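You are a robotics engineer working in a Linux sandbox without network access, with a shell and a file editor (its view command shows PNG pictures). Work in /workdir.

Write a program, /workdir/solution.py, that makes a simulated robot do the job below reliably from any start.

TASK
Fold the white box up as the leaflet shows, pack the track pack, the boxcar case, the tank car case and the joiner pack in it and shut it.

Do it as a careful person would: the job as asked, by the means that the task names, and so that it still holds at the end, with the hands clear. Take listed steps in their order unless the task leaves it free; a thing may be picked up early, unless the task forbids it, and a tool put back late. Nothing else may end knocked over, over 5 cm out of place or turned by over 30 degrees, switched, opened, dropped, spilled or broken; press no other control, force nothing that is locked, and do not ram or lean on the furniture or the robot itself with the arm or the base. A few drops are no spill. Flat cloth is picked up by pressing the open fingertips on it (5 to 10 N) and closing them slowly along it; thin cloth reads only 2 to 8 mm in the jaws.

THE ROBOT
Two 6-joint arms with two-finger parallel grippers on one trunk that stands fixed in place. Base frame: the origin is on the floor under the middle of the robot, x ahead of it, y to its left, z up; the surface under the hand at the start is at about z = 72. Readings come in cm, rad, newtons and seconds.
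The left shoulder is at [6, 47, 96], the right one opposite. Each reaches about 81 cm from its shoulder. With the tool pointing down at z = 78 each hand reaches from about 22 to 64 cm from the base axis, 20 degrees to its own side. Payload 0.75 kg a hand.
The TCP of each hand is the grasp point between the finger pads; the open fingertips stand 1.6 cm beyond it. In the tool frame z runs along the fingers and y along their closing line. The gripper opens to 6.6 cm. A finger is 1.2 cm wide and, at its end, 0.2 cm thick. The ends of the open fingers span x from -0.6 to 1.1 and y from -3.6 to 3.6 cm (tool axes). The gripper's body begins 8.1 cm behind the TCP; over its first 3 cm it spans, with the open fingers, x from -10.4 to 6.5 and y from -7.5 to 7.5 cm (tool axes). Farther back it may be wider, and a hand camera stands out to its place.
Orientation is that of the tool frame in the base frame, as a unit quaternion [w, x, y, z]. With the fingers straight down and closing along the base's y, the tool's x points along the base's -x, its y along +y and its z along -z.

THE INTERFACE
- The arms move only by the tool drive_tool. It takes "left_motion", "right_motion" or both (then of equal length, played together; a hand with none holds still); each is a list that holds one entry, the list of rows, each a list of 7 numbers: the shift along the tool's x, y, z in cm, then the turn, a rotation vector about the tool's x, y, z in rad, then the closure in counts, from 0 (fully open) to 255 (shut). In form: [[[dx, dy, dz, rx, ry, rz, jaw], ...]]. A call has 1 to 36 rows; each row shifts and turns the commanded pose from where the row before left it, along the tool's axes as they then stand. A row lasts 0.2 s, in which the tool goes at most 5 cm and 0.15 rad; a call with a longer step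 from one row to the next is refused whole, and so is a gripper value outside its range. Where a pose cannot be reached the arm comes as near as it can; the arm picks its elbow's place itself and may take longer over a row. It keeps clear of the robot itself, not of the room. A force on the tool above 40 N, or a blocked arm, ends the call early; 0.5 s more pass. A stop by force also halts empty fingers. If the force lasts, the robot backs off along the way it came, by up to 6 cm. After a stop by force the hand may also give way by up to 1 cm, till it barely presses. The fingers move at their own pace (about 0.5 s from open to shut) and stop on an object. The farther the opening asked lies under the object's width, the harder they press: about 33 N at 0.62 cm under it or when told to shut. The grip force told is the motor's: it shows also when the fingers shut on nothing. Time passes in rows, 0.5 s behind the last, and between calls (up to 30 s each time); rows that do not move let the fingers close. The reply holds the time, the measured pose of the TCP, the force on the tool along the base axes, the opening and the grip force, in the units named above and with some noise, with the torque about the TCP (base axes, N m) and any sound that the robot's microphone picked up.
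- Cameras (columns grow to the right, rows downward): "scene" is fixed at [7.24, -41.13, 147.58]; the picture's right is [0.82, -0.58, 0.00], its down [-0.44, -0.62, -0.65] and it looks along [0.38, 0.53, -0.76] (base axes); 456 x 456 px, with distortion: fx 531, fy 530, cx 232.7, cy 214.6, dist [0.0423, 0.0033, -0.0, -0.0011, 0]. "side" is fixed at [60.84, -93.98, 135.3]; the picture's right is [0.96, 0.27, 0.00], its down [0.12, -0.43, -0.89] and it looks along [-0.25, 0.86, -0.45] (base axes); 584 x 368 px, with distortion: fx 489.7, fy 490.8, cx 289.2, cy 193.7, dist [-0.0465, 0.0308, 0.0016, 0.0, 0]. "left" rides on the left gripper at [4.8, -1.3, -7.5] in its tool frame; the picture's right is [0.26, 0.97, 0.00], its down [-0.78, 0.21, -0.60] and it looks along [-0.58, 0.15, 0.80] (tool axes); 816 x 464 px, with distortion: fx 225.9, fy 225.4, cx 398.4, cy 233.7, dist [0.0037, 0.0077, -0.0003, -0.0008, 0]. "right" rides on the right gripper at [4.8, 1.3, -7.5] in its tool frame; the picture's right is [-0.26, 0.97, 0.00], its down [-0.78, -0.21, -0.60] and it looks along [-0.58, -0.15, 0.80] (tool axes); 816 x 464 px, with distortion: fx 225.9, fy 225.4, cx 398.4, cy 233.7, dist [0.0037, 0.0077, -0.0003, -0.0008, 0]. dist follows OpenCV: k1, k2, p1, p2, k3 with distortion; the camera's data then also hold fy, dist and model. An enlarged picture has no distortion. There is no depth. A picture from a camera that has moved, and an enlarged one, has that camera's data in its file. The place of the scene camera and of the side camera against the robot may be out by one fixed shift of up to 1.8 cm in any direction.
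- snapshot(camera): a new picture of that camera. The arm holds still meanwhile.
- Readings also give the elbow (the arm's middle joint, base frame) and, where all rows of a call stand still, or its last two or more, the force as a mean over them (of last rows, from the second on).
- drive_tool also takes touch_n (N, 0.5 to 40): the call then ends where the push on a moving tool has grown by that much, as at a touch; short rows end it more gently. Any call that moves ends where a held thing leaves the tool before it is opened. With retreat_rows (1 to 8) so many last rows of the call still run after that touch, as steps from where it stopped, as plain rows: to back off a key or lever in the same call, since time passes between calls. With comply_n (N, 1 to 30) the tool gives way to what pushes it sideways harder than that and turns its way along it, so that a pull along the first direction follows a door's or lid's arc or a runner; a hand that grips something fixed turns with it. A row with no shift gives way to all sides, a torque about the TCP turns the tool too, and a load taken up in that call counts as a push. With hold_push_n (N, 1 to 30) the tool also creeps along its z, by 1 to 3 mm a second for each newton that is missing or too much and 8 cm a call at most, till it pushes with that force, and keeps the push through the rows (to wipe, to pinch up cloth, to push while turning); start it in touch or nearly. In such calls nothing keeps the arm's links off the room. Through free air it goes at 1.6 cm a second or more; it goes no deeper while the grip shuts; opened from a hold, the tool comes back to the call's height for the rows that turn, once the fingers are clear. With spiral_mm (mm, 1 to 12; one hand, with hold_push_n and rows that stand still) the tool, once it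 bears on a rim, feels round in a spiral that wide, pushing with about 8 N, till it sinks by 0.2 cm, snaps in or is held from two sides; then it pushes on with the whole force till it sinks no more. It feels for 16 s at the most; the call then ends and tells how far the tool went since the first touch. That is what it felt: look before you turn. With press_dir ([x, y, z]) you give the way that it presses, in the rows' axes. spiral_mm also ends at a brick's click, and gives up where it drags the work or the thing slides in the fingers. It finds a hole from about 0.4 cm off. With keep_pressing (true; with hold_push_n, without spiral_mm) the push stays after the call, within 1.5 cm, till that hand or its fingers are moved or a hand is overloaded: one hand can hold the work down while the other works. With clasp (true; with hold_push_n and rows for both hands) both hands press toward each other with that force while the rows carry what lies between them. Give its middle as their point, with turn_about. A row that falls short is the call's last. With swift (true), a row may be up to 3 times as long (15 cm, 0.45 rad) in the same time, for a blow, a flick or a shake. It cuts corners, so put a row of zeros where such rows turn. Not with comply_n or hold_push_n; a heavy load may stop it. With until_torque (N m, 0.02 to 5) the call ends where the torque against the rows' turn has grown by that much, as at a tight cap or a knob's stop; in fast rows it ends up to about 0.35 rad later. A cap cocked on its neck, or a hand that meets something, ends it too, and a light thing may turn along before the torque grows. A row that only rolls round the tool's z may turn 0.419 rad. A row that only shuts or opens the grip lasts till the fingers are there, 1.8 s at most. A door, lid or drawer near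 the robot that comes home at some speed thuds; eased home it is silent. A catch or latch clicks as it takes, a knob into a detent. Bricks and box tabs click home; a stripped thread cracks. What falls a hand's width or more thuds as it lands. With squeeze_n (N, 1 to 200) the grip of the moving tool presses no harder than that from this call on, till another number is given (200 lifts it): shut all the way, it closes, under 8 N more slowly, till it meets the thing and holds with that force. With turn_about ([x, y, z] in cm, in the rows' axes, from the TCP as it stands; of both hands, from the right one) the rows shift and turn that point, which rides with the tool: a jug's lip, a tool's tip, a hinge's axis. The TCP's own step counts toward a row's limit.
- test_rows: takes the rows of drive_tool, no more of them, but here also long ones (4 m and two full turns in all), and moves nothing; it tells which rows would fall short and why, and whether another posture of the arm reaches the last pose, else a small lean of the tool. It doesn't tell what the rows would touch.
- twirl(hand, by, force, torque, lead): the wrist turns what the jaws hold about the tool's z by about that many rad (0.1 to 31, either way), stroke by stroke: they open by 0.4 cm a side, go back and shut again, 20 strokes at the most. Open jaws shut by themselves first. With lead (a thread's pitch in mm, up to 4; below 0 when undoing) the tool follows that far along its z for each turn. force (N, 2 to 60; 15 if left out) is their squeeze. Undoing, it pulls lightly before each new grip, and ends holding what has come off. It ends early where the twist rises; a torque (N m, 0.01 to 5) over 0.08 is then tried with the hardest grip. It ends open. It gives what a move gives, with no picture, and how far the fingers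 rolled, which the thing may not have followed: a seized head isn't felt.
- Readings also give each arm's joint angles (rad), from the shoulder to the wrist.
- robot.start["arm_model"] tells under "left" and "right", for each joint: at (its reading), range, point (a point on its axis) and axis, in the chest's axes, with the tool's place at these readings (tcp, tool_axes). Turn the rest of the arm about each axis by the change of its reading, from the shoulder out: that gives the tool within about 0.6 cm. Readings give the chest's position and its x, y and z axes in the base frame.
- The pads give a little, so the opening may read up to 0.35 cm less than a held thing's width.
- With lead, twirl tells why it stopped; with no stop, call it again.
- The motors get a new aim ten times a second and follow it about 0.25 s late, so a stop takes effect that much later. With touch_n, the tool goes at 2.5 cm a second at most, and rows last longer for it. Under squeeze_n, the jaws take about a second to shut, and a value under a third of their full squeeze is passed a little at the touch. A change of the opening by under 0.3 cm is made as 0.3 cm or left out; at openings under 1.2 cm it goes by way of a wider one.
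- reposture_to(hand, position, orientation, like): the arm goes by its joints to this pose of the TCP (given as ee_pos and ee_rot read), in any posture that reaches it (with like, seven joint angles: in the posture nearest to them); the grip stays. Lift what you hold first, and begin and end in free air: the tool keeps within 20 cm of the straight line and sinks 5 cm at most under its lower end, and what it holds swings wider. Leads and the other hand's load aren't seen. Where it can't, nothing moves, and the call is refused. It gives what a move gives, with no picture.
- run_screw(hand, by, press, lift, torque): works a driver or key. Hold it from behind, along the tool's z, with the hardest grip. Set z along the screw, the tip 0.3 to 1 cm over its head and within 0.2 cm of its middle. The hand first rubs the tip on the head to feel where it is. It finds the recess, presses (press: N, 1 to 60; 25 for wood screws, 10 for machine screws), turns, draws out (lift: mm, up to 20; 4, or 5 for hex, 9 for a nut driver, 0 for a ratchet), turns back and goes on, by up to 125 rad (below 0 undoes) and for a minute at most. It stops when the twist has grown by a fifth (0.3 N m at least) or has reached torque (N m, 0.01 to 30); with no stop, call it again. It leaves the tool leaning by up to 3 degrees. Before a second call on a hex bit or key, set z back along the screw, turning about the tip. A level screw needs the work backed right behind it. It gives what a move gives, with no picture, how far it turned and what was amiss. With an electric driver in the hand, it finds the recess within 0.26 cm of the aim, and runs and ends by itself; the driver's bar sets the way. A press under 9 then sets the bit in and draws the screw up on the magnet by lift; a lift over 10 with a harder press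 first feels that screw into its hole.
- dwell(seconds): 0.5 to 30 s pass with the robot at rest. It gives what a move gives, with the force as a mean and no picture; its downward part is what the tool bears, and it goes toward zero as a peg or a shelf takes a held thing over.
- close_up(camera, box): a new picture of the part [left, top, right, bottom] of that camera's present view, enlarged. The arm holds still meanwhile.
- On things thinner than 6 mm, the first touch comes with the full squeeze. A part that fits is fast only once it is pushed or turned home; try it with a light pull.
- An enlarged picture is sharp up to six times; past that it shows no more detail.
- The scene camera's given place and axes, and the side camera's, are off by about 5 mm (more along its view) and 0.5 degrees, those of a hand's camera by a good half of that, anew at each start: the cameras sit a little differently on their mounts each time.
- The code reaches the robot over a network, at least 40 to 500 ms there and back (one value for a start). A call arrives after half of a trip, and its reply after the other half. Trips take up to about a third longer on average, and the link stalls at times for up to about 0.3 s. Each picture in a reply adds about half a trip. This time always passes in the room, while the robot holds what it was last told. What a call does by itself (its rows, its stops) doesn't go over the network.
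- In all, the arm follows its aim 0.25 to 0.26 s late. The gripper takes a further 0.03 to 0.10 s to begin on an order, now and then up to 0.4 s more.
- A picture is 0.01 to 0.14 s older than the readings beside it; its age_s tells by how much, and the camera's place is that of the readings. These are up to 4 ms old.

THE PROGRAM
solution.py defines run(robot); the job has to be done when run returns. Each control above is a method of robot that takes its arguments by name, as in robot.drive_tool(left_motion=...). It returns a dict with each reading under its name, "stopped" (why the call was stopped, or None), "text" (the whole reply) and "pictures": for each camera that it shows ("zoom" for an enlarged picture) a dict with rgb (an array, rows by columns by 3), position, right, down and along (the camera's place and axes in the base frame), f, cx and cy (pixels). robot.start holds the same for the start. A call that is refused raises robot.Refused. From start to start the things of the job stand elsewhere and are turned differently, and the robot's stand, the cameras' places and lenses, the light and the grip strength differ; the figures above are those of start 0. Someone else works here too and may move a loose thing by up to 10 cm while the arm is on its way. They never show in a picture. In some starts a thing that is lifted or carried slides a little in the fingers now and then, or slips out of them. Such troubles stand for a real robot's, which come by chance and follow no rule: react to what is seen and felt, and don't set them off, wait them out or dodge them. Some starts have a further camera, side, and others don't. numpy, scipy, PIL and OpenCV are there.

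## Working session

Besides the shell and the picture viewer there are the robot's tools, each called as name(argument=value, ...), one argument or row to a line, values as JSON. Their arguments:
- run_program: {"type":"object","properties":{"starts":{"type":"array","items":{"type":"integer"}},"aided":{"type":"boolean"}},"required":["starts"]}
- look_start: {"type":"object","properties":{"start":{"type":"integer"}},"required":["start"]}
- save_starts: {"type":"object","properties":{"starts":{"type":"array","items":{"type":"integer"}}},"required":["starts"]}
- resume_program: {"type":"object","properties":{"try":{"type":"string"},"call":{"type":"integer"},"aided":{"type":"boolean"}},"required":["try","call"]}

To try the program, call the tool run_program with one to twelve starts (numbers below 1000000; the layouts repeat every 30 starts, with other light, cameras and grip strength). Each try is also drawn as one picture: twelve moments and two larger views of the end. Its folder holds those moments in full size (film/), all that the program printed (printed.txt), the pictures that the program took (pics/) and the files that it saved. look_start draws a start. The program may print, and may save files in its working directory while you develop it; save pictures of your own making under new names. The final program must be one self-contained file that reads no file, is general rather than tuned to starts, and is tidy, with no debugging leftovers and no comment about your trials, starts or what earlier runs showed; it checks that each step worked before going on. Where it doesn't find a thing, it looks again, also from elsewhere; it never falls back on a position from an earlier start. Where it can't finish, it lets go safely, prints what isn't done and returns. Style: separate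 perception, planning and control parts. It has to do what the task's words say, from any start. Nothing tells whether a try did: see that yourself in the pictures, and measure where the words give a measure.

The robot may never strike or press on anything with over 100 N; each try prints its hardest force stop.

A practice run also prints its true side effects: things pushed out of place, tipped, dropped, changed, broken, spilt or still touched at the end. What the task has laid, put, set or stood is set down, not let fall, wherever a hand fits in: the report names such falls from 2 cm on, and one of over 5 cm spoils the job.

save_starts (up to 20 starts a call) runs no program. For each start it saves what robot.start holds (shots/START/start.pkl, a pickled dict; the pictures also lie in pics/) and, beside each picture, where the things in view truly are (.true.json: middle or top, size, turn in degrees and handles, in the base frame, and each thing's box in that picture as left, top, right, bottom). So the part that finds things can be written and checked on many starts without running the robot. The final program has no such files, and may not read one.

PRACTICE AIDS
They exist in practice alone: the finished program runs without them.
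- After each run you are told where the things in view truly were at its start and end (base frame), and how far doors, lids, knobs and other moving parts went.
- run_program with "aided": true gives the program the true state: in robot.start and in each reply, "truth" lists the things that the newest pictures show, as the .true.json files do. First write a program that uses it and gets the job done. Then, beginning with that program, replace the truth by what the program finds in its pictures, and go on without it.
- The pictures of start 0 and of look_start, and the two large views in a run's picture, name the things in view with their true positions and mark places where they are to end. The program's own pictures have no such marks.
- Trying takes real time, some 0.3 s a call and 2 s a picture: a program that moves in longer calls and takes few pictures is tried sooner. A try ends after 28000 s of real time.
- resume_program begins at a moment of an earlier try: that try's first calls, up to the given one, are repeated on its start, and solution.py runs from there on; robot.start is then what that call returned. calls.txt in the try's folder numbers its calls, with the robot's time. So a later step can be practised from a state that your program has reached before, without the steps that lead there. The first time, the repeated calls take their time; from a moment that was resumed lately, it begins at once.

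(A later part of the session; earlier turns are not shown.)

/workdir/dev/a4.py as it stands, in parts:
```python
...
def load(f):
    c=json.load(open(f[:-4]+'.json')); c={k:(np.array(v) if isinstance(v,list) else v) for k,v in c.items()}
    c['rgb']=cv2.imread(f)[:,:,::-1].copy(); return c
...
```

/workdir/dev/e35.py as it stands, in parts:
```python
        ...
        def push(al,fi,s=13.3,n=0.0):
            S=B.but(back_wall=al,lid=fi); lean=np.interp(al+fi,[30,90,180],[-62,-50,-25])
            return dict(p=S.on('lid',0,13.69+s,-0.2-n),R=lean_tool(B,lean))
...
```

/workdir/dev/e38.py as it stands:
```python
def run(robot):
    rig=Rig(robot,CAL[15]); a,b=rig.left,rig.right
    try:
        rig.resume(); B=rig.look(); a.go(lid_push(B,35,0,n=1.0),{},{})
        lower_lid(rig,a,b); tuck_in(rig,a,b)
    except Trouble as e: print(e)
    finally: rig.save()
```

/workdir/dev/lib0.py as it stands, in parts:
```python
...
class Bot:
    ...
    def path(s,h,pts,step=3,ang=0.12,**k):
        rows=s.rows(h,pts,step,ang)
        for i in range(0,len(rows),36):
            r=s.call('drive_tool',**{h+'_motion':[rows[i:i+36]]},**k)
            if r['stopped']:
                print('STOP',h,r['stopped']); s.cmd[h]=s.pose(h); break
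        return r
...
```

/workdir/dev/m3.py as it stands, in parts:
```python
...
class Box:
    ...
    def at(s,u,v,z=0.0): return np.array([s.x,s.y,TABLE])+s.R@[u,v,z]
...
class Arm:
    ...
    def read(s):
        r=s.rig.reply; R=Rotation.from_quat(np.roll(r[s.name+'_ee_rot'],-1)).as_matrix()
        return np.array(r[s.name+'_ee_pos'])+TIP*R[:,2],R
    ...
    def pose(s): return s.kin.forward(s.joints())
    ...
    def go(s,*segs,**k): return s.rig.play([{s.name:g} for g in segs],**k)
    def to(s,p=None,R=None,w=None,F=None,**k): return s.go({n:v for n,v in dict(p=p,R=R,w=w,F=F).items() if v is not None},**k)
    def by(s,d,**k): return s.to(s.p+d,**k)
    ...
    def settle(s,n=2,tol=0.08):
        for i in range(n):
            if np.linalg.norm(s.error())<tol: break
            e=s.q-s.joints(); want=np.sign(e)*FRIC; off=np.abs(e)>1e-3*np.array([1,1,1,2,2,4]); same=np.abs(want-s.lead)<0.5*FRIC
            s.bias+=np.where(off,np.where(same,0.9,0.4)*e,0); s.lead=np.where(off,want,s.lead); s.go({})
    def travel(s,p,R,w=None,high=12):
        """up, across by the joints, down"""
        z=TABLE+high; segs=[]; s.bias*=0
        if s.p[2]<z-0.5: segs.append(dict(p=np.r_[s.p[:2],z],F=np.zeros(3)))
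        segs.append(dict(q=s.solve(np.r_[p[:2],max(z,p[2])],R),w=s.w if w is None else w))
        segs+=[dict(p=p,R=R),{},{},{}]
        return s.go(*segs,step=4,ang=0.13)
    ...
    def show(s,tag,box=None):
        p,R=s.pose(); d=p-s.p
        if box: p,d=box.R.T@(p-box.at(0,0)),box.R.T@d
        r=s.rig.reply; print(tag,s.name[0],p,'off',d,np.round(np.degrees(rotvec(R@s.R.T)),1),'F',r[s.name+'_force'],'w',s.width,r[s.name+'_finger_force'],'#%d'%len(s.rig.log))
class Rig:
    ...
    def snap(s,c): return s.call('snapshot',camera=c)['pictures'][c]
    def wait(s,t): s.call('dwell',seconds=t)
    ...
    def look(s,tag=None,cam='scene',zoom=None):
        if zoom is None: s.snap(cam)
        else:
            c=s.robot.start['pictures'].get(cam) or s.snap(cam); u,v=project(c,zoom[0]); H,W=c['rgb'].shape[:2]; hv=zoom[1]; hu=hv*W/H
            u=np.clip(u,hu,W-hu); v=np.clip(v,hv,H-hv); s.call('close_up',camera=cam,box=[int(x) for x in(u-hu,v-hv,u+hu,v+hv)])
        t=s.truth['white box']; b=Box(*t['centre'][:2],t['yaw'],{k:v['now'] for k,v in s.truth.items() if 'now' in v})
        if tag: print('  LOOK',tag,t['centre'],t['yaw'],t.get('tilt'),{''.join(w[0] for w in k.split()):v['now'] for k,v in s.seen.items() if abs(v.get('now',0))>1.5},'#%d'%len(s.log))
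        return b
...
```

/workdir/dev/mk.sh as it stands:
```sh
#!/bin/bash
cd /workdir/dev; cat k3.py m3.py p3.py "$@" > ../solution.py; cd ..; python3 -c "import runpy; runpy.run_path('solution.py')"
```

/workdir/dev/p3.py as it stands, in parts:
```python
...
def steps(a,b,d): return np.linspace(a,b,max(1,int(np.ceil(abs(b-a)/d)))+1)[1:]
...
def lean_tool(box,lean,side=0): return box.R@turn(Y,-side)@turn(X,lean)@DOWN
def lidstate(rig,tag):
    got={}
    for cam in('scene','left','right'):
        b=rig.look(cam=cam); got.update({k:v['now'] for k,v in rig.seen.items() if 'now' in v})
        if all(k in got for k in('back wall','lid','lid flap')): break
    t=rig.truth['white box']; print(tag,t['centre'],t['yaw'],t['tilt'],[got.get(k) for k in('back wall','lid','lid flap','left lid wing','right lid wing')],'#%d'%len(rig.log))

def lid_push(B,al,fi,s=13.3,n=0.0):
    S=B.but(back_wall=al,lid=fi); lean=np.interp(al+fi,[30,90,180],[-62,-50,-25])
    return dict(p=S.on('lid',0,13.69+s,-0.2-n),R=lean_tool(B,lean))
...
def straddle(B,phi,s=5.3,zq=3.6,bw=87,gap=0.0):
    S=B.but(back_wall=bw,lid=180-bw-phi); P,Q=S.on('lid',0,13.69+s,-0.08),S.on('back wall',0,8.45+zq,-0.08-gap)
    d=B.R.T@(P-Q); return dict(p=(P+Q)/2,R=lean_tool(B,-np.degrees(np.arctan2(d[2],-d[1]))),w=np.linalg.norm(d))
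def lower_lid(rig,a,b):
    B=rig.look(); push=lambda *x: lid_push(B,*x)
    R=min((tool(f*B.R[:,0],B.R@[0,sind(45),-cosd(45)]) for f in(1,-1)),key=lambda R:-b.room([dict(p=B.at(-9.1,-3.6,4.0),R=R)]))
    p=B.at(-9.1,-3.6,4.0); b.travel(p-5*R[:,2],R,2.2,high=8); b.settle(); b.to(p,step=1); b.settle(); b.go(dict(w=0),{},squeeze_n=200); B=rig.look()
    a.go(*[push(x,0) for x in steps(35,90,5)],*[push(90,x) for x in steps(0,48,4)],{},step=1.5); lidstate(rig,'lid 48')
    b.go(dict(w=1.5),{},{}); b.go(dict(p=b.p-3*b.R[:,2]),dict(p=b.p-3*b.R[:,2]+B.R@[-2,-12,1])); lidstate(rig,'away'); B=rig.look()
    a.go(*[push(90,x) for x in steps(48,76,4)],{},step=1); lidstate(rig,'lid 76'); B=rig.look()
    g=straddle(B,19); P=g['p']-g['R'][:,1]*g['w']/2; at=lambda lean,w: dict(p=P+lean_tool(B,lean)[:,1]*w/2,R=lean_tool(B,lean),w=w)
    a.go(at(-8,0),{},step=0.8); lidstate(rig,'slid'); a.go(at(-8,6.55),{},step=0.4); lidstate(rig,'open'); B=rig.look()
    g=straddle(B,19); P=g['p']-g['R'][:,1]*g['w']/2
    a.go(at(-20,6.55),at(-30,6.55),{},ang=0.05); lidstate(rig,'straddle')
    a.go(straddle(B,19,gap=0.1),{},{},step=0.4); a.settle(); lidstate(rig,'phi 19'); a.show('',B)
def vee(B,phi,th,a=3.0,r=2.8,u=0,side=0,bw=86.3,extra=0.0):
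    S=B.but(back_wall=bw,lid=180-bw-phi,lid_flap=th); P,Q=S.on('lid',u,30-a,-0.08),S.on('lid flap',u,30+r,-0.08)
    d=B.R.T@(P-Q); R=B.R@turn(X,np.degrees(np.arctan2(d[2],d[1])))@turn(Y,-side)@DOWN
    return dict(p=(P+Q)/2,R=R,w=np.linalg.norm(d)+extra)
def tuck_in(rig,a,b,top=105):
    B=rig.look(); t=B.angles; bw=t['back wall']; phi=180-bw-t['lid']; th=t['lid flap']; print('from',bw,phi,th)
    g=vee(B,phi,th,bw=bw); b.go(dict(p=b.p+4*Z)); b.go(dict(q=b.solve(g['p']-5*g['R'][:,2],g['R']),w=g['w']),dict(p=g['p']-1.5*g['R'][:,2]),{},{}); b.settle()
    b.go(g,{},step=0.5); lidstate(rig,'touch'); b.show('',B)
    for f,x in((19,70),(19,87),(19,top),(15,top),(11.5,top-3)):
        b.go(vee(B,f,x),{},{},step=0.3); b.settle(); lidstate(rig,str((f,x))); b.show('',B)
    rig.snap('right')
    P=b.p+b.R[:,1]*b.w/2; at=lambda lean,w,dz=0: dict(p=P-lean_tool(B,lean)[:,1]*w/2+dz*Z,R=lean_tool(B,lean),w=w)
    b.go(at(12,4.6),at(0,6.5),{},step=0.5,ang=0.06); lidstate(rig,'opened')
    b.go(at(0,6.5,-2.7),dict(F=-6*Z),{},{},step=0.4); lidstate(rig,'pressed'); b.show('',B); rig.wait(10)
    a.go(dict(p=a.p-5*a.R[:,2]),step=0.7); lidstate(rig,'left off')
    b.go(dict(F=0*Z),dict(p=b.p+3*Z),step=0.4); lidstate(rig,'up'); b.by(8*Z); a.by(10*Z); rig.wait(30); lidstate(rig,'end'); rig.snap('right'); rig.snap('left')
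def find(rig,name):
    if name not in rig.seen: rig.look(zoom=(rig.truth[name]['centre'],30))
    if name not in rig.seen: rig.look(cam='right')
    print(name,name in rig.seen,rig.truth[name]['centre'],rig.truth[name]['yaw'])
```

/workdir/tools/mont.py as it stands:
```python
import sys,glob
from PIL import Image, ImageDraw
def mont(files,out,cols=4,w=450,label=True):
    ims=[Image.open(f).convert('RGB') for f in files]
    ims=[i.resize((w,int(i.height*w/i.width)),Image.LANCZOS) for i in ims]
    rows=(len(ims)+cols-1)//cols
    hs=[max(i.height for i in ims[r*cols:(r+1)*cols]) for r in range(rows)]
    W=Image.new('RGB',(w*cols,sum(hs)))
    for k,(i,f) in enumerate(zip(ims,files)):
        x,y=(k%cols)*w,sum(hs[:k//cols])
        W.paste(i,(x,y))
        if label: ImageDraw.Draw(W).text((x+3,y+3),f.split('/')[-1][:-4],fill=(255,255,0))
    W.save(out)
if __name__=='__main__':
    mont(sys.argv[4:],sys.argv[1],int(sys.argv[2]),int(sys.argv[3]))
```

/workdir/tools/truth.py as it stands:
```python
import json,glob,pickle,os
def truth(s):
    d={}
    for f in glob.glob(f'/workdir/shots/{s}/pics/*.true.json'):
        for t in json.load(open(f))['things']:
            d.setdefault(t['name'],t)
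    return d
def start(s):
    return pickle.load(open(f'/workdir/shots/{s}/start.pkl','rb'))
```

resume_program(
  try="057_start15",
  call=592,
  aided=true,
)

```text
start 15: the program ran to its end; ended at 1089 s after 74 calls; force stops 0; side effects: none; picture: runs/059_start15/film.png
truly, at the start (base frame, cm): white box middle [36.1, 13.2, 72.1], turned 12.0 degrees; track pack middle [42.5, -18.4, 73.5], turned -91.0 degrees; white box inside top [36.1, 13.4, 72.2], turned 12.0 degrees; boxcar case middle [28.5, -17.6, 73.6], turned -90.0 degrees; tank car case middle [35.5, -18.0, 73.6], turned -97.0 degrees; joiner pack middle [49.4, -18.8, 73.6], turned -99.0 degrees; packing board middle [39.0, -18.2, 72.3], turned -93.0 degrees; white box front wall middle [38.4, 2.4, 72.1], turned to -0.0 degrees (shut 90.0, open 0.0); white box left side middle [24.6, 10.9, 72.1], turned to -0.0 degrees (shut 90.0, open 0.0); white box wall top middle [38.9, -0.4, 72.1], turned to -0.0 degrees (shut 90.0, open 0.0); white box left front ear middle [26.9, 0.0, 72.1], turned to -0.0 degrees (shut 90.0, open 0.0); white box back wall middle [33.8, 24.1, 72.1], turned to -0.0 degrees (shut 90.0, open 0.0); white box right side middle [47.6, 15.6, 72.1], turned to -0.0 degrees (shut 90.0, open 0.0); white box inner wall middle [39.5, -3.1, 72.1], turned to 0.0 degrees (shut 90.0, open 0.0); white box left back ear middle [22.4, 21.6, 72.1], turned to 0.0 degrees (shut 90.0, open 0.0); white box right front ear middle [49.8, 4.7, 72.1], turned to -0.0 degrees (shut 90.0, open 0.0)
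truly, at the end (base frame, cm): white box middle [40.8, 2.7, 72.1], turned -19.0 degrees; track pack middle [42.5, -18.4, 73.5], turned -91.0 degrees; boxcar case middle [39.8, 0.5, 73.2], turned -109.0 degrees; tank car case middle [37.9, -15.9, 73.6], turned -95.0 degrees; joiner pack middle [43.9, 6.0, 73.2], turned -19.0 degrees; white box lid flap middle [38.5, -3.8, 86.5], turned to 20.0 degrees (shut 90.0, open 0.0); white box wall top middle [38.1, -5.1, 77.3], turned to 91.4 degrees (shut 90.0, open 0.0); white box lid middle [41.5, 4.7, 81.6], turned to 62.9 degrees (shut 90.0, open 0.0); white box front wall middle [38.0, -5.3, 74.7], turned to 89.5 degrees (shut 90.0, open 0.0); white box left lid wing middle [33.0, 6.1, 80.1], turned to 98.5 degrees (shut 90.0, open 0.0); white box right lid wing middle [49.0, 0.6, 80.1], turned to 98.8 degrees (shut 90.0, open 0.0); white box back wall middle [43.6, 10.9, 74.7], turned to 84.5 degrees (shut 90.0, open 0.0); white box right back ear middle [49.4, 8.4, 74.6], turned to 89.5 degrees (shut 90.0, open 0.0); white box left back ear middle [37.5, 12.5, 74.7], turned to 89.4 degrees (shut 90.0, open 0.0); white box left side middle [32.2, 5.6, 74.7], turned to 90.1 degrees (shut 90.0, open 0.0); white box right side middle [49.3, -0.3, 74.7], turned to 90.4 degrees (shut 90.0, open 0.0)
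truly, parts that move: white box front wall turns from 90 (shut) to 0 (open) degrees: -0 at the start, -0 to 90.3 on the way, 89.5 at the end; white box left side turns from 90 (shut) to 0 (open) degrees: -0 at the start, -0 to 90.2 on the way, 90.1 at the end; white box wall top turns from 90 (shut) to 0 (open) degrees: -0 at the start, -0 to 91.4 on the way, 91.4 at the end; white box left front ear turns from 90 (shut) to 0 (open) degrees: -0 at the start, -0 to -0 on the way, -0 at the end; white box back wall turns from 90 (shut) to 0 (open) degrees: -0 at the start, -0 to 90.5 on the way, 84.5 at the end; white box right side turns from 90 (shut) to 0 (open) degrees: -0 at the start, -0 to 90.5 on the way, 90.4 at the end; white box inner wall turns from 90 (shut) to 0 (open) degrees: 0 at the start, 0 to 0 on the way, 0 at the end; white box left back ear turns from 90 (shut) to 0 (open) degrees: 0 at the start, 0 to 90.4 on the way, 89.4 at the end
lid 48 [41.2, 4.8, 72.1] -21.0 0 [90.5, 45.5, 53.5, 98.9, 99.1] #16
  TEXT right hand out of reach, approached as far as the arm can: row 6 (row 6: the arm would meet the robot's body; short by 0.7 cm and 0.0 rad)
STOP short #18
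away [41.2, 4.6, 72.1] -20.0 0 [90.5, 45.2, 45.3, 98.9, 99.1] #19
lid 76 [41.0, 3.3, 72.1] -19.0 0 [90.5, 68.9, 45.3, 98.9, 99.0] #22
slid [41.0, 3.3, 72.1] -19.0 0 [85.5, 66.5, 45.3, 98.8, 99.0] #25
open [40.7, 2.2, 72.1] -19.0 0 [88.2, 61.0, 45.3, 98.8, 99.0] #27
straddle [40.6, 1.6, 72.1] -19.0 0 [90.2, 57.1, 45.3, 98.8, 99.0] #30
phi 19 [40.5, 1.7, 72.1] -18.0 0 [88.9, 66.8, 45.3, 98.8, 99.0] #34
 l [0.02 6.32 5.36] off [ 0.02  0.04 -0.03] [ 0.  -0.   0.1] F [1.2, -1.7, 4.0] w 6.14 0.1 #34
from 88.9 24.099999999999994 45.3
touch [40.4, 1.7, 72.1] -18.0 0 [88.9, 69.8, 45.3, 98.8, 99.0] #42
 r [ 0.04 -6.09 11.03] off [0.04 0.18 0.1 ] [ 0.2 -0.  -0.2] F [1.1, 1.5, 3.0] w 5.38 0.0 #42
(19, 70) [40.5, 1.8, 72.1] -18.0 0 [86.6, 75.8, 60.6, 98.8, 99.0] #46
 r [ 0.03 -6.09  9.07] off [ 0.03  0.02 -0.03] [ 0.1 -0.1  0.3] F [7.9, 9.4, -3.7] w 4.79 0.1 #46
(19, 87) [40.7, 2.3, 72.1] -18.0 0 [86.6, 76.5, 65.1, 98.8, 99.0] #48
 r [ 0.02 -5.74  8.91] off [0.02 0.03 0.03] [ 0.  -0.2 -0. ] F [6.4, 9.1, -3.4] w 4.5 0.1 #48
(19, 105) [40.7, 2.4, 72.1] -19.0 0 [86.5, 76.8, 81.0, 98.8, 99.0] #52
 r [-0.05 -5.4   8.79] off [-0.05 -0.06  0.01] [-0.2  0.1 -0.1] F [-6.8, -9.7, 1.2] w 3.73 1.0 #52
(15, 105) [40.8, 2.7, 72.1] -19.0 0 [87.0, 82.1, 71.9, 98.7, 99.0] #55
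 r [ 0.03 -5.48  7.8 ] off [0.03 0.07 0.02] [ 0.4 -0.  -0.2] F [1.2, 1.0, 2.2] w 3.71 0.3 #55
(11.5, 102) [40.9, 2.7, 72.1] -19.0 0 [87.3, 85.3, 65.2, 98.6, 99.0] #58
 r [ 0.02 -5.76  6.95] off [ 0.02 -0.01  0.05] [ 0.1 -0.1 -0.1] F [1.5, 0.5, 4.3] w 3.71 0.3 #58
opened [40.9, 2.8, 72.1] -19.0 0 [88.8, 81.1, 54.7, 98.6, 99.0] #61
pressed [40.9, 2.8, 72.1] -19.0 0 [87.7, 91.5, 2.7, 98.5, 98.8] #63
 r [ 0.13 -7.28  5.62] off [0.13 0.21 0.28] [ 0.6 -1.  -0.3] F [-2.1, -3.7, 10.7] w 6.52 0.0 #63
left off [40.9, 2.8, 72.1] -19.0 0 [87.7, 91.5, 2.7, 98.5, 98.8] #66
up [40.8, 2.7, 72.1] -19.0 0 [87.1, 83.1, 19.9, 98.5, 98.8] #68
end [40.8, 2.7, 72.1] -19.0 0 [84.5, 62.9, 20.0, 98.5, 98.8] #72
```

```bash
cd /workdir
python3 - <<'E'
s=open('/workdir/dev/p3.py').read()
a=s.index("def lower_lid"); b=s.index('def vee')
s=s[:a]+'''def lower_lid(rig,a,b):
    B=rig.look(); push=lambda *x: lid_push(B,*x)
    R=lean_tool(B,50); b.travel(B.at(0,-10.5,4.5),R,0,high=9); b.settle(); b.to(B.at(0,-8.7,3.6),step=0.7); b.settle()
    a.go(*[push(x,0) for x in steps(35,90,5)],{},step=1.5); lidstate(rig,'up')
    a.go(*[push(90,x) for x in steps(0,48,4)],{},step=1.5); lidstate(rig,'lid 48')
    a.go(*[push(90,x) for x in steps(48,74,4)],{},step=1); lidstate(rig,'lid 74'); B=rig.look()
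    g=straddle(B,20); P=g['p']-g['R'][:,1]*g['w']/2; at=lambda lean,w: dict(p=P+lean_tool(B,lean)[:,1]*w/2,R=lean_tool(B,lean),w=w)
    a.go(at(-8,0),{},step=0.8); lidstate(rig,'slid'); a.go(at(-8,6.55),{},step=0.4); lidstate(rig,'open')
    a.go(at(-20,6.55),at(-30,6.55),{},ang=0.05); lidstate(rig,'straddle'); B=rig.look()
    a.go(straddle(B,20,gap=0.0),{},{},step=0.4); a.settle(); lidstate(rig,'phi 20'); a.show('',B); b.show('',B)
'''+s[b:]
a=s.index("def tuck_in"); b=s.index('def find')
s=s[:a]+'''def tuck_in(rig,a,b,top=110):
    S=rig.look(); b.go(dict(p=b.p+S.R@[0,-6,2]),dict(p=b.p+S.R@[0,-7,9]))
    B=rig.look(); t=B.angles; bw=t['back wall']; phi=180-bw-t['lid']; th=t['lid flap']; print('from',bw,phi,th,B.x-S.x,B.y-S.y)
    g=vee(B,phi,th,bw=bw); b.go(dict(g,p=g['p']-4*g['R'][:,2]),dict(p=g['p']-1.5*g['R'][:,2]),{},{}); b.settle()
    b.go(g,{},step=0.5); lidstate(rig,'touch'); b.show('',B); B=S
    for f,x in((20,72),(20,90),(19,top),(15,top),(11.5,top-4)):
        b.go(vee(B,f,x),{},{},step=0.3); b.settle(); lidstate(rig,str((f,x))); b.show('',B)
        if x>95: rig.snap('right')
    P=b.p+b.R[:,1]*b.w/2; at=lambda lean,w,dz=0: dict(p=P-lean_tool(B,lean)[:,1]*w/2+dz*Z,R=lean_tool(B,lean),w=w)
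    b.go(at(20,4.6),at(15,6.5),{},step=0.5,ang=0.06); lidstate(rig,'opened'); rig.snap('right')
    b.go(at(15,6.5,-2.5),dict(F=-6*Z),{},{},step=0.4); lidstate(rig,'pressed'); b.show('',B); rig.wait(10)
    a.go(dict(p=a.p-5*a.R[:,2]),step=0.7); lidstate(rig,'left off')
    b.go(dict(F=0*Z),dict(p=b.p+3*Z),step=0.4); lidstate(rig,'up'); b.by(8*Z); a.by(10*Z); rig.wait(30); lidstate(rig,'end'); rig.snap('right'); rig.snap('left')
'''+s[b:]
open('/workdir/dev/p3.py','w').write(s)
E
dev/mk.sh e38.py; python3 tools/mock.py 15 "{'white box':{'centre':[41.6,4.7,72.1],'yaw':-20},'back wall':{'now':87},'lid':{'now':71},'lid flap':{'now':54}}" 2>&1 | cut -c1-120 | grep -v '^ [rl]' | tail -3
```

```text
up [41.6, 4.7, 72.1] -20 0 [87, 71, 54, None, None] #71
end [41.6, 4.7, 72.1] -20 0 [87, 71, 54, None, None] #75
mock time 112.10000000000002
```

resume_program(
  try="057_start15",
  call=592,
  aided=true,
)

```text
start 15: the program ran to its end; ended at 1072 s after 74 calls; force stops 0; side effects: none; picture: runs/060_start15/film.png
truly, at the start (base frame, cm): white box middle [36.1, 13.2, 72.1], turned 12.0 degrees; track pack middle [42.5, -18.4, 73.5], turned -91.0 degrees; white box inside top [36.1, 13.4, 72.2], turned 12.0 degrees; boxcar case middle [28.5, -17.6, 73.6], turned -90.0 degrees; tank car case middle [35.5, -18.0, 73.6], turned -97.0 degrees; joiner pack middle [49.4, -18.8, 73.6], turned -99.0 degrees; packing board middle [39.0, -18.2, 72.3], turned -93.0 degrees; white box front wall middle [38.4, 2.4, 72.1], turned to -0.0 degrees (shut 90.0, open 0.0); white box left side middle [24.6, 10.9, 72.1], turned to -0.0 degrees (shut 90.0, open 0.0); white box wall top middle [38.9, -0.4, 72.1], turned to -0.0 degrees (shut 90.0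, open 0.0); white box left front ear middle [26.9, 0.0, 72.1], turned to -0.0 degrees (shut 90.0, open 0.0); white box back wall middle [33.8, 24.1, 72.1], turned to -0.0 degrees (shut 90.0, open 0.0); white box right side middle [47.6, 15.6, 72.1], turned to -0.0 degrees (shut 90.0, open 0.0); white box inner wall middle [39.5, -3.1, 72.1], turned to 0.0 degrees (shut 90.0, open 0.0); white box left back ear middle [22.4, 21.6, 72.1], turned to 0.0 degrees (shut 90.0, open 0.0); white box right front ear middle [49.8, 4.7, 72.1], turned to -0.0 degrees (shut 90.0, open 0.0)
truly, at the end (base frame, cm): white box middle [41.7, 4.8, 72.1], turned -21.0 degrees; track pack middle [42.5, -18.4, 73.5], turned -91.0 degrees; white box inside top [41.8, 5.0, 72.2], turned -21.0 degrees; tank car case middle [37.9, -15.9, 73.6], turned -95.0 degrees; joiner pack middle [45.1, 7.9, 73.2], turned -20.0 degrees; white box wall top middle [38.8, -2.9, 77.3], turned to 91.1 degrees (shut 90.0, open 0.0); white box inner wall middle [38.9, -2.6, 74.7], turned to 88.1 degrees (shut 90.0, open 0.0); white box front wall middle [38.7, -3.1, 74.7], turned to 89.5 degrees (shut 90.0, open 0.0); white box lid flap middle [39.0, -2.3, 74.5], turned to 85.6 degrees (shut 90.0, open 0.0); white box lid middle [41.9, 5.4, 77.0], turned to 94.3 degrees (shut 90.0, open 0.0); white box back wall middle [44.8, 12.8, 74.7], turned to 87.8 degrees (shut 90.0, open 0.0); white box left lid wing middle [33.9, 8.1, 74.9], turned to 98.5 degrees (shut 90.0, open 0.0); white box right lid wing middle [49.7, 2.0, 74.9], turned to 98.8 degrees (shut 90.0, open 0.0); white box left side middle [33.3, 8.1, 74.7], turned to 90.1 degrees (shut 90.0, open 0.0); white box right side middle [50.2, 1.6, 74.7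], turned to 90.5 degrees (shut 90.0, open 0.0); white box right back ear middle [50.6, 10.3, 74.6], turned to 89.5 degrees (shut 90.0, open 0.0)
truly, parts that move: white box front wall turns from 90 (shut) to 0 (open) degrees: -0 at the start, -0 to 89.5 on the way, 89.5 at the end; white box left side turns from 90 (shut) to 0 (open) degrees: -0 at the start, -0 to 90.2 on the way, 90.1 at the end; white box wall top turns from 90 (shut) to 0 (open) degrees: -0 at the start, -0 to 91.2 on the way, 91.1 at the end; white box left front ear turns from 90 (shut) to 0 (open) degrees: -0 at the start, -0 to -0 on the way, -0 at the end; white box back wall turns from 90 (shut) to 0 (open) degrees: -0 at the start, -0 to 90.5 on the way, 87.8 at the end; white box right side turns from 90 (shut) to 0 (open) degrees: -0 at the start, -0 to 90.5 on the way, 90.5 at the end; white box inner wall turns from 90 (shut) to 0 (open) degrees: 0 at the start, 0 to 88.1 on the way, 88.1 at the end; white box left back ear turns from 90 (shut) to 0 (open) degrees: 0 at the start, 0 to 90.4 on the way, 89.5 at the end
up [41.7, 4.8, 72.1] -20.0 0 [79.9, 13.6, 53.5, 98.9, 99.1] #13
lid 48 [41.6, 4.7, 72.1] -20.0 0 [90.5, 45.6, 53.5, 98.9, 99.1] #15
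lid 74 [41.8, 4.6, 72.1] -21.0 0 [90.5, 71.4, 52.8, 98.9, 99.1] #17
slid [42.0, 5.1, 72.1] -21.0 0 [86.1, 72.9, 47.9, 98.8, 99.0] #20
open [41.8, 4.7, 72.1] -21.0 0 [88.2, 73.2, 47.9, 98.8, 99.0] #22
straddle [41.8, 4.7, 72.1] -21.0 0 [89.0, 67.5, 47.9, 98.8, 99.0] #24
phi 20 [41.8, 4.7, 72.1] -21.0 0 [88.7, 68.2, 47.9, 98.8, 99.0] #28
 l [0.05 6.25 5.41] off [ 0.05  0.01 -0.03] [-0.2 -0.1  0.4] F [2.3, -0.5, 2.9] w 6.12 0.0 #28
 r [-0.13 -8.84  3.72] off [-0.1  -0.07  0.12] [ 0.1  0.  -0. ] F [2.8, 3.3, -3.9] w 0.0 0.2 #28
from 88.9 22.599999999999994 47.9 0.0 0.0
touch [41.8, 4.7, 72.1] -21.0 0 [89.5, 69.6, 47.9, 98.8, 99.0] #36
 r [ 0.07 -6.28 10.26] off [ 0.07  0.11 -0.22] [-0.1 -0.1 -0.1] F [-1.7, -1.6, 2.8] w 5.39 0.1 #36
(20, 72) [41.8, 4.7, 72.1] -21.0 0 [86.6, 75.3, 61.3, 98.8, 99.0] #39
 r [-0.01 -5.96  9.29] off [-0.01  0.05 -0.04] [ 0.1 -0.1  0.1] F [8.7, 11.0, -3.1] w 4.79 0.1 #39
(20, 90) [41.8, 4.7, 72.1] -21.0 0 [86.3, 74.8, 79.3, 98.8, 99.0] #43
 r [-0.05 -5.67  9.24] off [-0.05 -0.04  0.13] [-0.   0.2  0.2] F [-6.5, -9.1, 0.8] w 4.21 0.6 #43
(19, 110) [41.9, 4.8, 72.1] -21.0 0 [86.5, 76.3, 103.5, 98.7, 99.0] #47
 r [ 0.09 -5.2   8.82] off [0.09 0.02 0.05] [ 0.3 -0.2 -0.3] F [7.3, 6.9, -3.8] w 3.46 1.0 #47
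(15, 110) [41.9, 4.8, 72.1] -20.0 0 [86.8, 80.1, 100.7, 98.6, 98.9] #52
 r [ 0.13 -5.56  7.78] off [ 0.13 -0.13  0.  ] [ 0.  -0.1 -0. ] F [-6.3, -8.3, 3.4] w 3.44 0.5 #52
(11.5, 106) [41.8, 4.9, 72.1] -21.0 0 [87.2, 83.7, 95.3, 98.5, 98.8] #57
 r [-0.11 -5.73  6.73] off [-0.11 -0.09 -0.17] [-0.1  0.1  0.3] F [-0.2, -2.4, -4.8] w 3.76 0.9 #57
opened [41.8, 4.9, 72.1] -21.0 0 [87.1, 83.4, 92.7, 98.5, 98.8] #60
pressed [41.7, 4.8, 72.1] -21.0 0 [87.9, 94.1, 85.8, 98.5, 98.8] #63
 r [-0.27 -7.58  4.14] off [-0.27 -0.2  -0.56] [-0.3  0.3  0.3] F [-3.0, -4.9, 4.8] w 6.59 0.8 #63
left off [41.7, 4.8, 72.1] -21.0 0 [87.8, 94.4, 85.5, 98.5, 98.8] #66
up [41.7, 4.8, 72.1] -21.0 0 [87.8, 94.3, 85.6, 98.5, 98.8] #68
end [41.7, 4.8, 72.1] -21.0 0 [87.8, 94.3, 85.6, 98.5, 98.8] #72
```

```bash
cd /workdir
cp dev/p3.py dev/p3_run060.py; ls runs/060_start15/pics/*{right,left}.png | xargs -n1 basename | tr '\n' ' '; python3 tools/mont.py pics/t.png 3 520 $(ls runs/060_start15/pics/*{right,left}.png | grep -v /000)
```

```text
698_right.png 703_right.png 708_right.png 711_right.png 723_right.png 724_left.png 
```

View /workdir/pics/t.png

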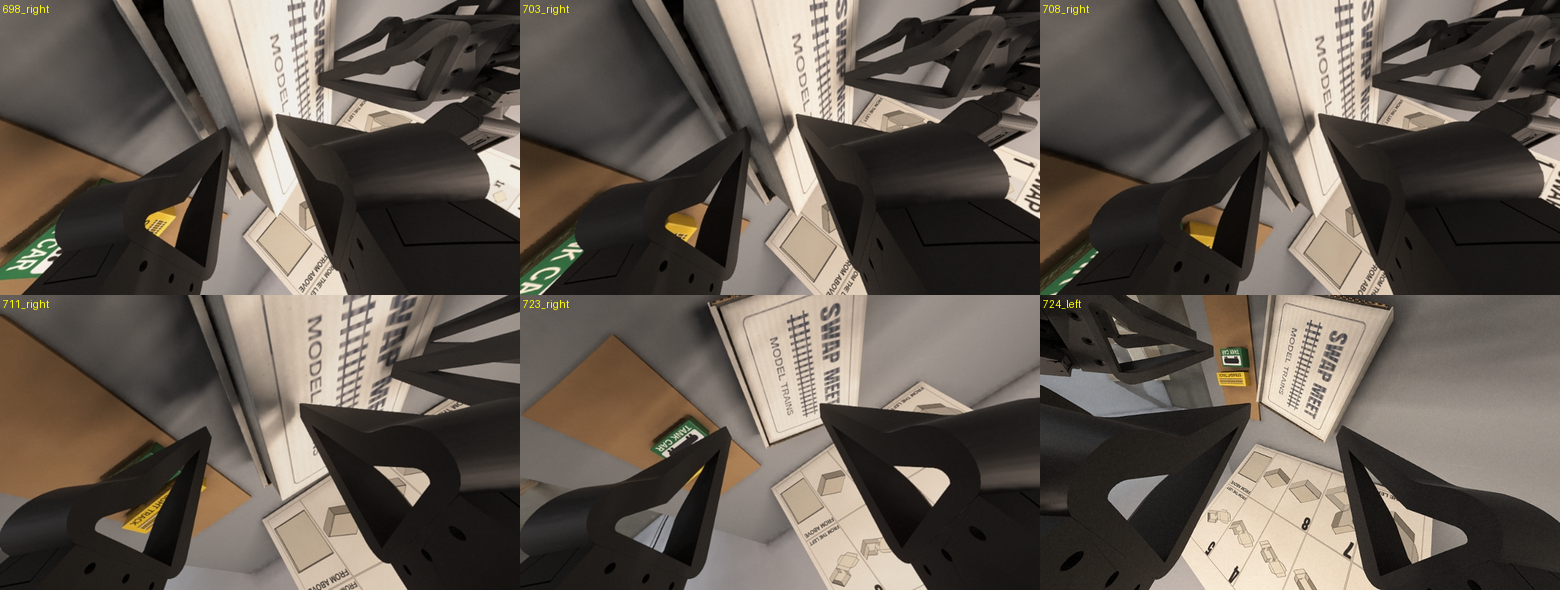

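```bash
cd /workdir; cat tools/top.py tools/mont.py; python3 - <<'E'
import sys; sys.path.insert(0,'tools')
from truth import *
for s in range(30):
    T=truth(s); st=start(s); b=T['white box']; bo=T.get('packing board'); lf=[t for n,t in T.items() if 'leaflet' in n]
    print(s,'box',b['centre'][:2],b['yaw'],'board',bo and (bo['centre'][:2],bo['yaw']),'leaf',lf and (lf[0]['centre'][:2],lf[0]['yaw']),'side' in st['pictures'],[round(x) for x in st['pictures']['scene']['position']],round(st['pictures']['scene']['f']),st['pictures']['scene']['rgb'].shape[:2],st['pictures']['left']['rgb'].shape[:2],round(st['pictures']['left']['f']))
print(sorted({n for s in range(30) for n in truth(s)}))
E
```

```text
import sys; sys.path.insert(0,'/workdir/tools'); sys.path.insert(0,'/workdir/dev')
from truth import *
import numpy as np, cv2
exec(open('/workdir/dev/lib0.py').read())
def top(c,S=3):
    X,Y=np.meshgrid(np.arange(100,0,-1/S),np.arange(90,-60,-1/S),indexing='ij')
    P=np.stack([X,Y,np.full_like(X,72)],-1); p=project(c,P).astype(np.float32)
    d=P-c['position']; z=d@c['along']; bad=(z<1)|(np.hypot(d@c['right'],d@c['down'])>2.3*z); p[bad]=-9
    im=cv2.remap(c['rgb'],p[...,0],p[...,1],cv2.INTER_LINEAR)
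    for x in range(0,100,20): cv2.line(im,(0,(100-x)*S),(999,(100-x)*S),(0,120,255),1)
    for y in range(-60,90,20): cv2.line(im,((90-y)*S,0),((90-y)*S,999),(255,0,0) if y==0 else (0,120,255),1)
    return im
if __name__=='__main__':
    rows=[]
    for s in map(int,sys.argv[1:]):
        st=start(s); r=np.hstack([top(st['pictures'][c]) for c in('side','scene','left')]); cv2.putText(r,str(s),(5,25),0,0.9,(255,255,0),2); rows.append(r)
    cv2.imwrite('/workdir/pics/t.png',np.vstack(rows)[...,::-1])
import sys,glob
from PIL import Image, ImageDraw
def mont(files,out,cols=4,w=450,label=True):
    ims=[Image.open(f).convert('RGB') for f in files]
    ims=[i.resize((w,int(i.height*w/i.width)),Image.LANCZOS) for i in ims]
    rows=(len(ims)+cols-1)//cols
    hs=[max(i.height for i in ims[r*cols:(r+1)*cols]) for r in range(rows)]
    W=Image.new('RGB',(w*cols,sum(hs)))
    for k,(i,f) in enumerate(zip(ims,files)):
        x,y=(k%cols)*w,sum(hs[:k//cols])
        W.paste(i,(x,y))
        if label: ImageDraw.Draw(W).text((x+3,y+3),f.split('/')[-1][:-4],fill=(255,255,0))
    W.save(out)
if __name__=='__main__':
    mont(sys.argv[4:],sys.argv[1],int(sys.argv[2]),int(sys.argv[3]))
0 box [40.9, 17.2] -7.0 board ([43.8, -13.5], -96.0) leaf [] True [7, -41, 148] 531 (456, 456) (464, 816) 226
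1 box [41.6, 10.6] 13.0 board ([35.5, -21.2], -64.0) leaf [] True [-22, -46, 143] 625 (456, 456) (464, 816) 226
2 box [40.1, 28.5] 29.0 board ([43.3, -8.0], -104.0) leaf [] True [65, -50, 133] 444 (456, 456) (464, 816) 226
3 box [47.4, 24.8] -11.0 board ([44.0, -4.4], -99.0) leaf [] True [-18, -22, 132] 558 (456, 456) (464, 816) 226
4 box [47.0, 20.9] 16.0 board ([43.0, -11.8], -85.0) leaf [] True [-17, -70, 213] 640 (456, 456) (464, 816) 226
5 box [33.8, 22.3] -21.0 board ([41.3, -7.9], 114.0) leaf [] True [56, -52, 133] 406 (456, 456) (464, 816) 226
6 box [32.6, 26.6] 33.0 board ([43.8, -8.7], 130.0) leaf [] True [59, 33, 178] 473 (456, 456) (464, 816) 226
7 box [42.2, 20.7] -16.0 board ([43.3, -16.8], 83.0) leaf [] True [-33, -93, 190] 640 (456, 456) (464, 816) 226
8 box [41.2, 6.9] -11.0 board ([48.8, -17.7], 70.0) leaf [] True [1, -42, 150] 529 (456, 456) (464, 816) 226
9 box [39.1, 21.7] -8.0 board ([42.5, -11.1], -94.0) leaf [] True [-17, -28, 137] 513 (456, 456) (464, 816) 226
10 box [36.0, 9.5] 1.0 board ([48.8, -22.4], -94.0) leaf [] True [6, -71, 179] 640 (456, 456) (464, 816) 226
11 box [37.3, 34.9] 32.0 board ([40.4, -2.9], 115.0) leaf ([67.1, 40.5], -87.0) True [55, -27, 156] 395 (456, 456) (464, 816) 226
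12 box [43.6, 21.5] -7.0 board ([49.3, -13.7], -2.0) leaf [] True [-28, -111, 170] 640 (456, 456) (464, 816) 226
13 box [48.8, 28.7] -4.0 board ([51.7, -9.3], 68.0) leaf [] True [-16, -48, 171] 640 (456, 456) (464, 816) 226
14 box [31.1, 34.9] -16.0 board None leaf ([65.4, 37.9], -87.0) True [51, -24, 163] 482 (456, 456) (464, 816) 226
15 box [36.1, 13.2] 12.0 board ([39.0, -18.2], -93.0) leaf [] True [1, -33, 158] 485 (456, 456) (464, 816) 226
16 box [47.1, 30.4] -1.0 board None leaf [] True [10, -83, 155] 459 (456, 456) (464, 816) 226
17 box [48.5, 27.7] 4.0 board ([53.2, -8.3], 7.0) leaf [] True [-31, -73, 200] 640 (456, 456) (464, 816) 226
18 box [39.0, 25.4] 4.0 board ([37.3, -7.8], -59.0) leaf [] True [-1, -41, 143] 564 (456, 456) (464, 816) 226
19 box [32.1, 18.4] 13.0 board None leaf [] True [67, -52, 131] 405 (456, 456) (464, 816) 226
20 box [50.6, 23.8] 6.0 board ([53.1, -7.5], 70.0) leaf [] True [-11, -41, 180] 640 (456, 456) (464, 816) 226
21 box [45.4, 22.8] -23.0 board ([48.8, -7.4], 116.0) leaf [] True [24, -28, 160] 541 (456, 456) (464, 816) 226
22 box [48.7, 25.7] 20.0 board None leaf [] True [29, -28, 160] 512 (456, 456) (464, 816) 226
23 box [48.2, 18.5] -8.0 board ([50.9, -15.1], -93.0) leaf [] True [-9, -41, 182] 640 (456, 456) (464, 816) 226
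24 box [42.0, 7.1] 14.0 board ([54.4, -25.5], 97.0) leaf [] True [9, -40, 162] 482 (456, 456) (464, 816) 226
25 box [37.4, 16.9] 18.0 board ([43.2, -12.9], 86.0) leaf [] True [17, 64, 159] 408 (456, 456) (464, 816) 226
26 box [40.8, 16.3] 17.0 board ([54.6, -23.1], 105.0) leaf [] True [-13, -46, 135] 475 (456, 456) (464, 816) 226
27 box [42.8, 18.1] 13.0 board ([41.7, -11.8], -95.0) leaf [] True [6, -32, 154] 500 (456, 456) (464, 816) 226
28 box [42.2, 14.6] 12.0 board ([47.1, -19.9], -80.0) leaf [] True [0, -36, 151] 487 (456, 456) (464, 816) 226
29 box [42.8, 32.2] 0.0 board ([42.1, -6.6], 47.0) leaf [] True [-12, -45, 181] 640 (456, 456) (464, 816) 226
['boxcar case', 'joiner pack', 'packing board', 'swap meet box leaflet', 'tank car case', 'track pack', 'white box', 'white box back wall', 'white box front wall', 'white box inner wall', 'white box inside', 'white box left back ear', 'white box left front ear', 'white box left lid wing', 'white box left side', 'white box lid', 'white box right back ear', 'white box right front ear', 'white box right lid wing', 'white box right side', 'white box wall top']
```

```bash
cd /workdir; python3 tools/mont.py pics/t.png 4 400 $(for s in 1 3 6 11 12 14 20 24 25 29 17 8; do ls shots/$s/pics/*side.png; done)
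```

```text
(no output)
```

View /workdir/pics/t.png

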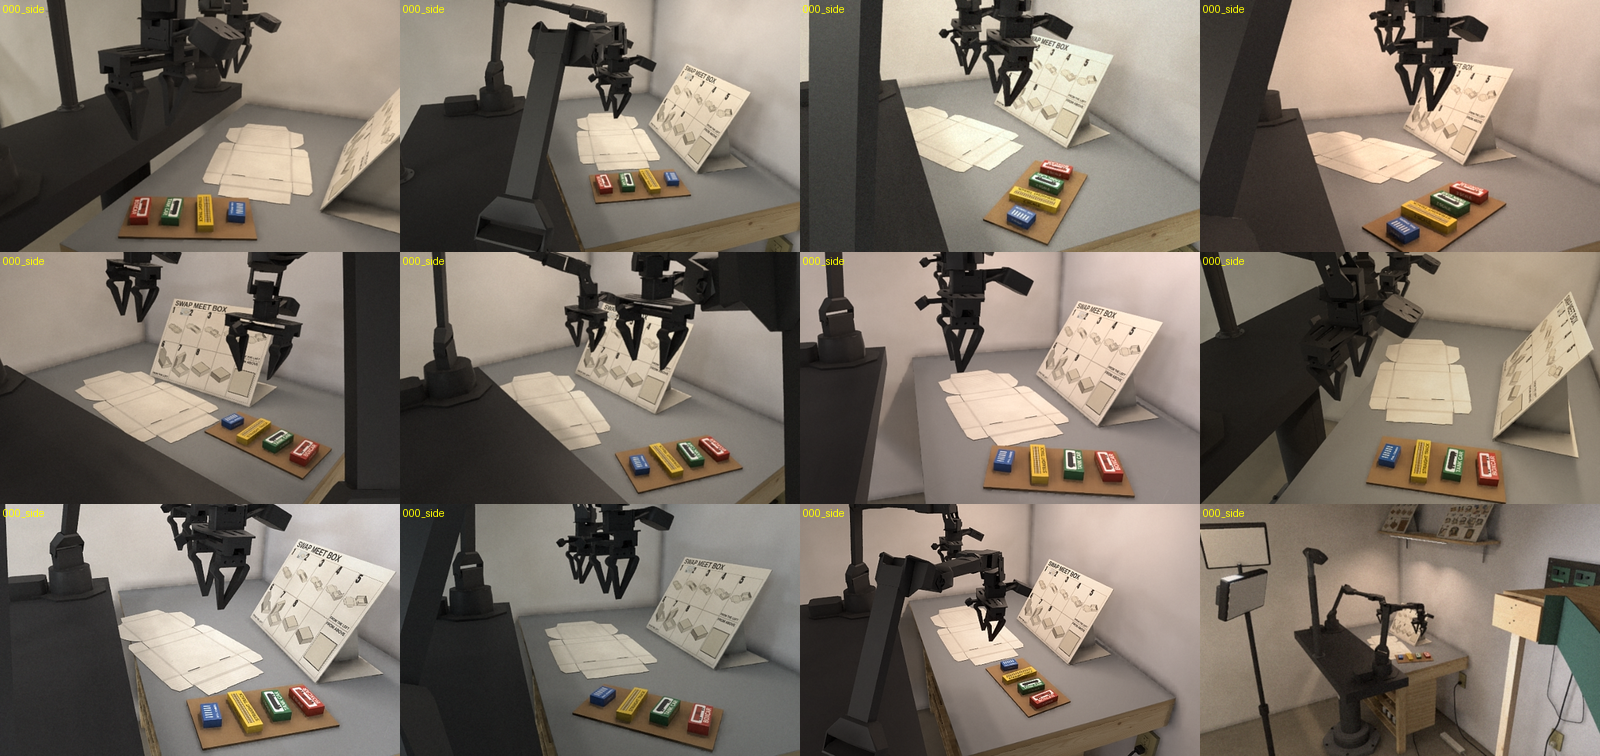

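```bash
cd /workdir; df -h . | tail -1; du -sh runs; python3 - <<'E'
import sys,pickle; sys.path.insert(0,'tools')
from truth import *
import numpy as np
st=start(3); print({k:v for k,v in st.items() if k not in('pictures','arm_model','text')}); print({k:v for k,v in st['pictures']['left'].items() if k!='rgb'})
m=st['arm_model']['left']; print(m['range'])
for n in('track pack','boxcar case','tank car case','joiner pack','packing board','white box inside'):
    print(n,{tuple(truth(s)[n]['size']) for s in range(30) if n in truth(s)},{truth(s)[n].get('centre',[0,0,0])[2] for s in range(30) if n in truth(s)})
for h in('left','right'):
    P=np.array([start(s)[h+'_ee_pos'] for s in range(30)]); print(h,P.min(0),P.max(0))
    from scipy.spatial.transform import Rotation as Ro
    M=[]
    for s in range(30):
        st=start(s); c=st['pictures'][h]; R=Ro.from_quat(np.roll(st[h+'_ee_rot'],-1)).as_matrix(); M.append(np.r_[R.T@(np.array(c['position'])-st[h+'_ee_pos']),R.T@c['along'],R.T@c['right'],c['f'],c['cx'],c['cy']])
    print(np.round(np.mean(M,0),3),np.round(np.std(M,0),3))
L=pickle.load(open('runs/059_start15/log.pkl','rb')); print(L[17]['reply']['text'][:900])
E
```

```text
/dev/vda        252G  2.4G   79G   3% /
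744M	runs
{'stopped': None, 't': 0.0, 'left_ee_pos': [42.46, 28.72, 98.09], 'left_ee_rot': [-0.01, 0.001, 1.0, 0.005], 'left_force': [0.2, 0.7, 0.1], 'left_torque': [0.01, -0.04, 0.03], 'left_grip_width': 6.6, 'left_finger_force': 0.1, 'left_joint angles': [0.464, 0.202, 0.0, 1.574, 0.0, 1.388, 0.461], 'left_elbow': [16.6, 41.69, 124.18], 'right_ee_pos': [34.83, -4.67, 98.11], 'right_ee_rot': [-0.007, -0.004, 1.0, -0.01], 'right_force': [-1.0, -0.3, 0.0], 'right_torque': [0.03, 0.01, -0.02], 'right_grip_width': 6.6, 'right_finger_force': 0.1, 'right_joint angles': [0.972, 0.592, 0.0, 0.962, 0.002, 1.611, 0.963], 'right_elbow': [18.19, -29.1, 117.6], 'chest position': [-0.02, 0.0, 96.01], 'chest axes': [[1.0, 0.0, 0.0], [0.0, 1.0, 0.0], [0.0, 0.0, 1.0]]}
{'position': array([ 37.89,  27.43, 105.55]), 'right': array([-0.2522,  0.9676,  0.0136]), 'down': array([0.7873, 0.197 , 0.5843]), 'along': array([ 0.5626,  0.1581, -0.8114]), 'f': 225.9, 'cx': 398.4, 'cy': 233.7, 'fy': 225.4, 'dist': array([ 0.0037,  0.0077, -0.0003, -0.0008,  0.    ]), 'model': 'radial', 'age_s': 0.043}
[[-3.05433, 3.05433], [-1.81514, 1.22173], [0.0, 0.0], [0.03491, 3.10669], [-3.05433, 3.05433], [-1.8326, 2.19911], [-3.05433, 3.05433]]
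track pack {(11.5, 3.2, 1.8)} {73.7, 73.5}
boxcar case {(7.8, 3.8, 2.1)} {73.7, 73.6}
tank car case {(7.8, 3.8, 2.1)} {73.8, 73.6}
joiner pack {(5.2, 3.6, 2.0)} {73.8, 73.6}
packing board {(15.0, 28.0, 0.6)} {72.3, 72.4}
white box inside {(15.6, 13.6)} {0}
left [27.84  2.75 94.48] [ 45.78  37.84 104.7 ]
[ 4.821e+00 -1.278e+00 -7.364e+00 -5.770e-01  1.530e-01  8.020e-01
  2.560e-01  9.670e-01 -0.000e+00  2.259e+02  3.984e+02  2.337e+02] [0.097 0.096 0.031 0.001 0.001 0.001 0.001 0.    0.001 0.    0.    0.   ]
right [ 27.13 -66.12  94.65] [ 43.69  -4.67 105.4 ]
[ 4.821e+00  1.276e+00 -7.337e+00 -5.770e-01 -1.530e-01  8.020e-01
 -2.570e-01  9.670e-01 -0.000e+00  2.259e+02  3.984e+02  2.337e+02] [0.063 0.059 0.024 0.001 0.001 0.001 0.001 0.    0.001 0.    0.    0.   ]
t: 986.9
left_ee_pos: [41.39, 4.47, 88.17]
left_ee_rot: [-0.049, 0.166, 0.933, -0.317]
left_force: [-6.6, 6.1, 0.3]
left_torque: [-0.09, 0.01, -0.08]
left_grip_width: 0.0
left_finger_force: 25.2
left_joint angles: [0.668, 0.644, 0.0, 1.351, 0.73, 1.035, -0.035]
left_elbow: [23.92, 32.91, 116.41]
right_ee_pos: [26.03, -6.83, 81.65]
right_ee_rot: [-0.245, 0.745, 0.517, 0.342]
right_force: [8.7, 9.7, -6.9]
right_torque: [0.14, -0.07, 0.72]
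right_grip_width: 1.48
right_finger_force: 0.1
right_joint angles: [1.045, 0.384, 0.0, 2.307, 2.801, 0.433, 0.206]
right_elbow: [14.39, -32.5, 121.6]
right hand out of reach, approached as far as the arm can: row 6 (row 6: the arm would meet the robot's body; short by 0.7 cm and 0.0 rad)
right joints allow a turn about the tool's z of: [0.0, -0.349]
chest position: [0.01, -0.0, 95.99]
chest axes: [[1.0, 0.0, 0.0], [0.0, 1.0, 0.0], [0.0, 0.0, 1.0]]
stops s
```

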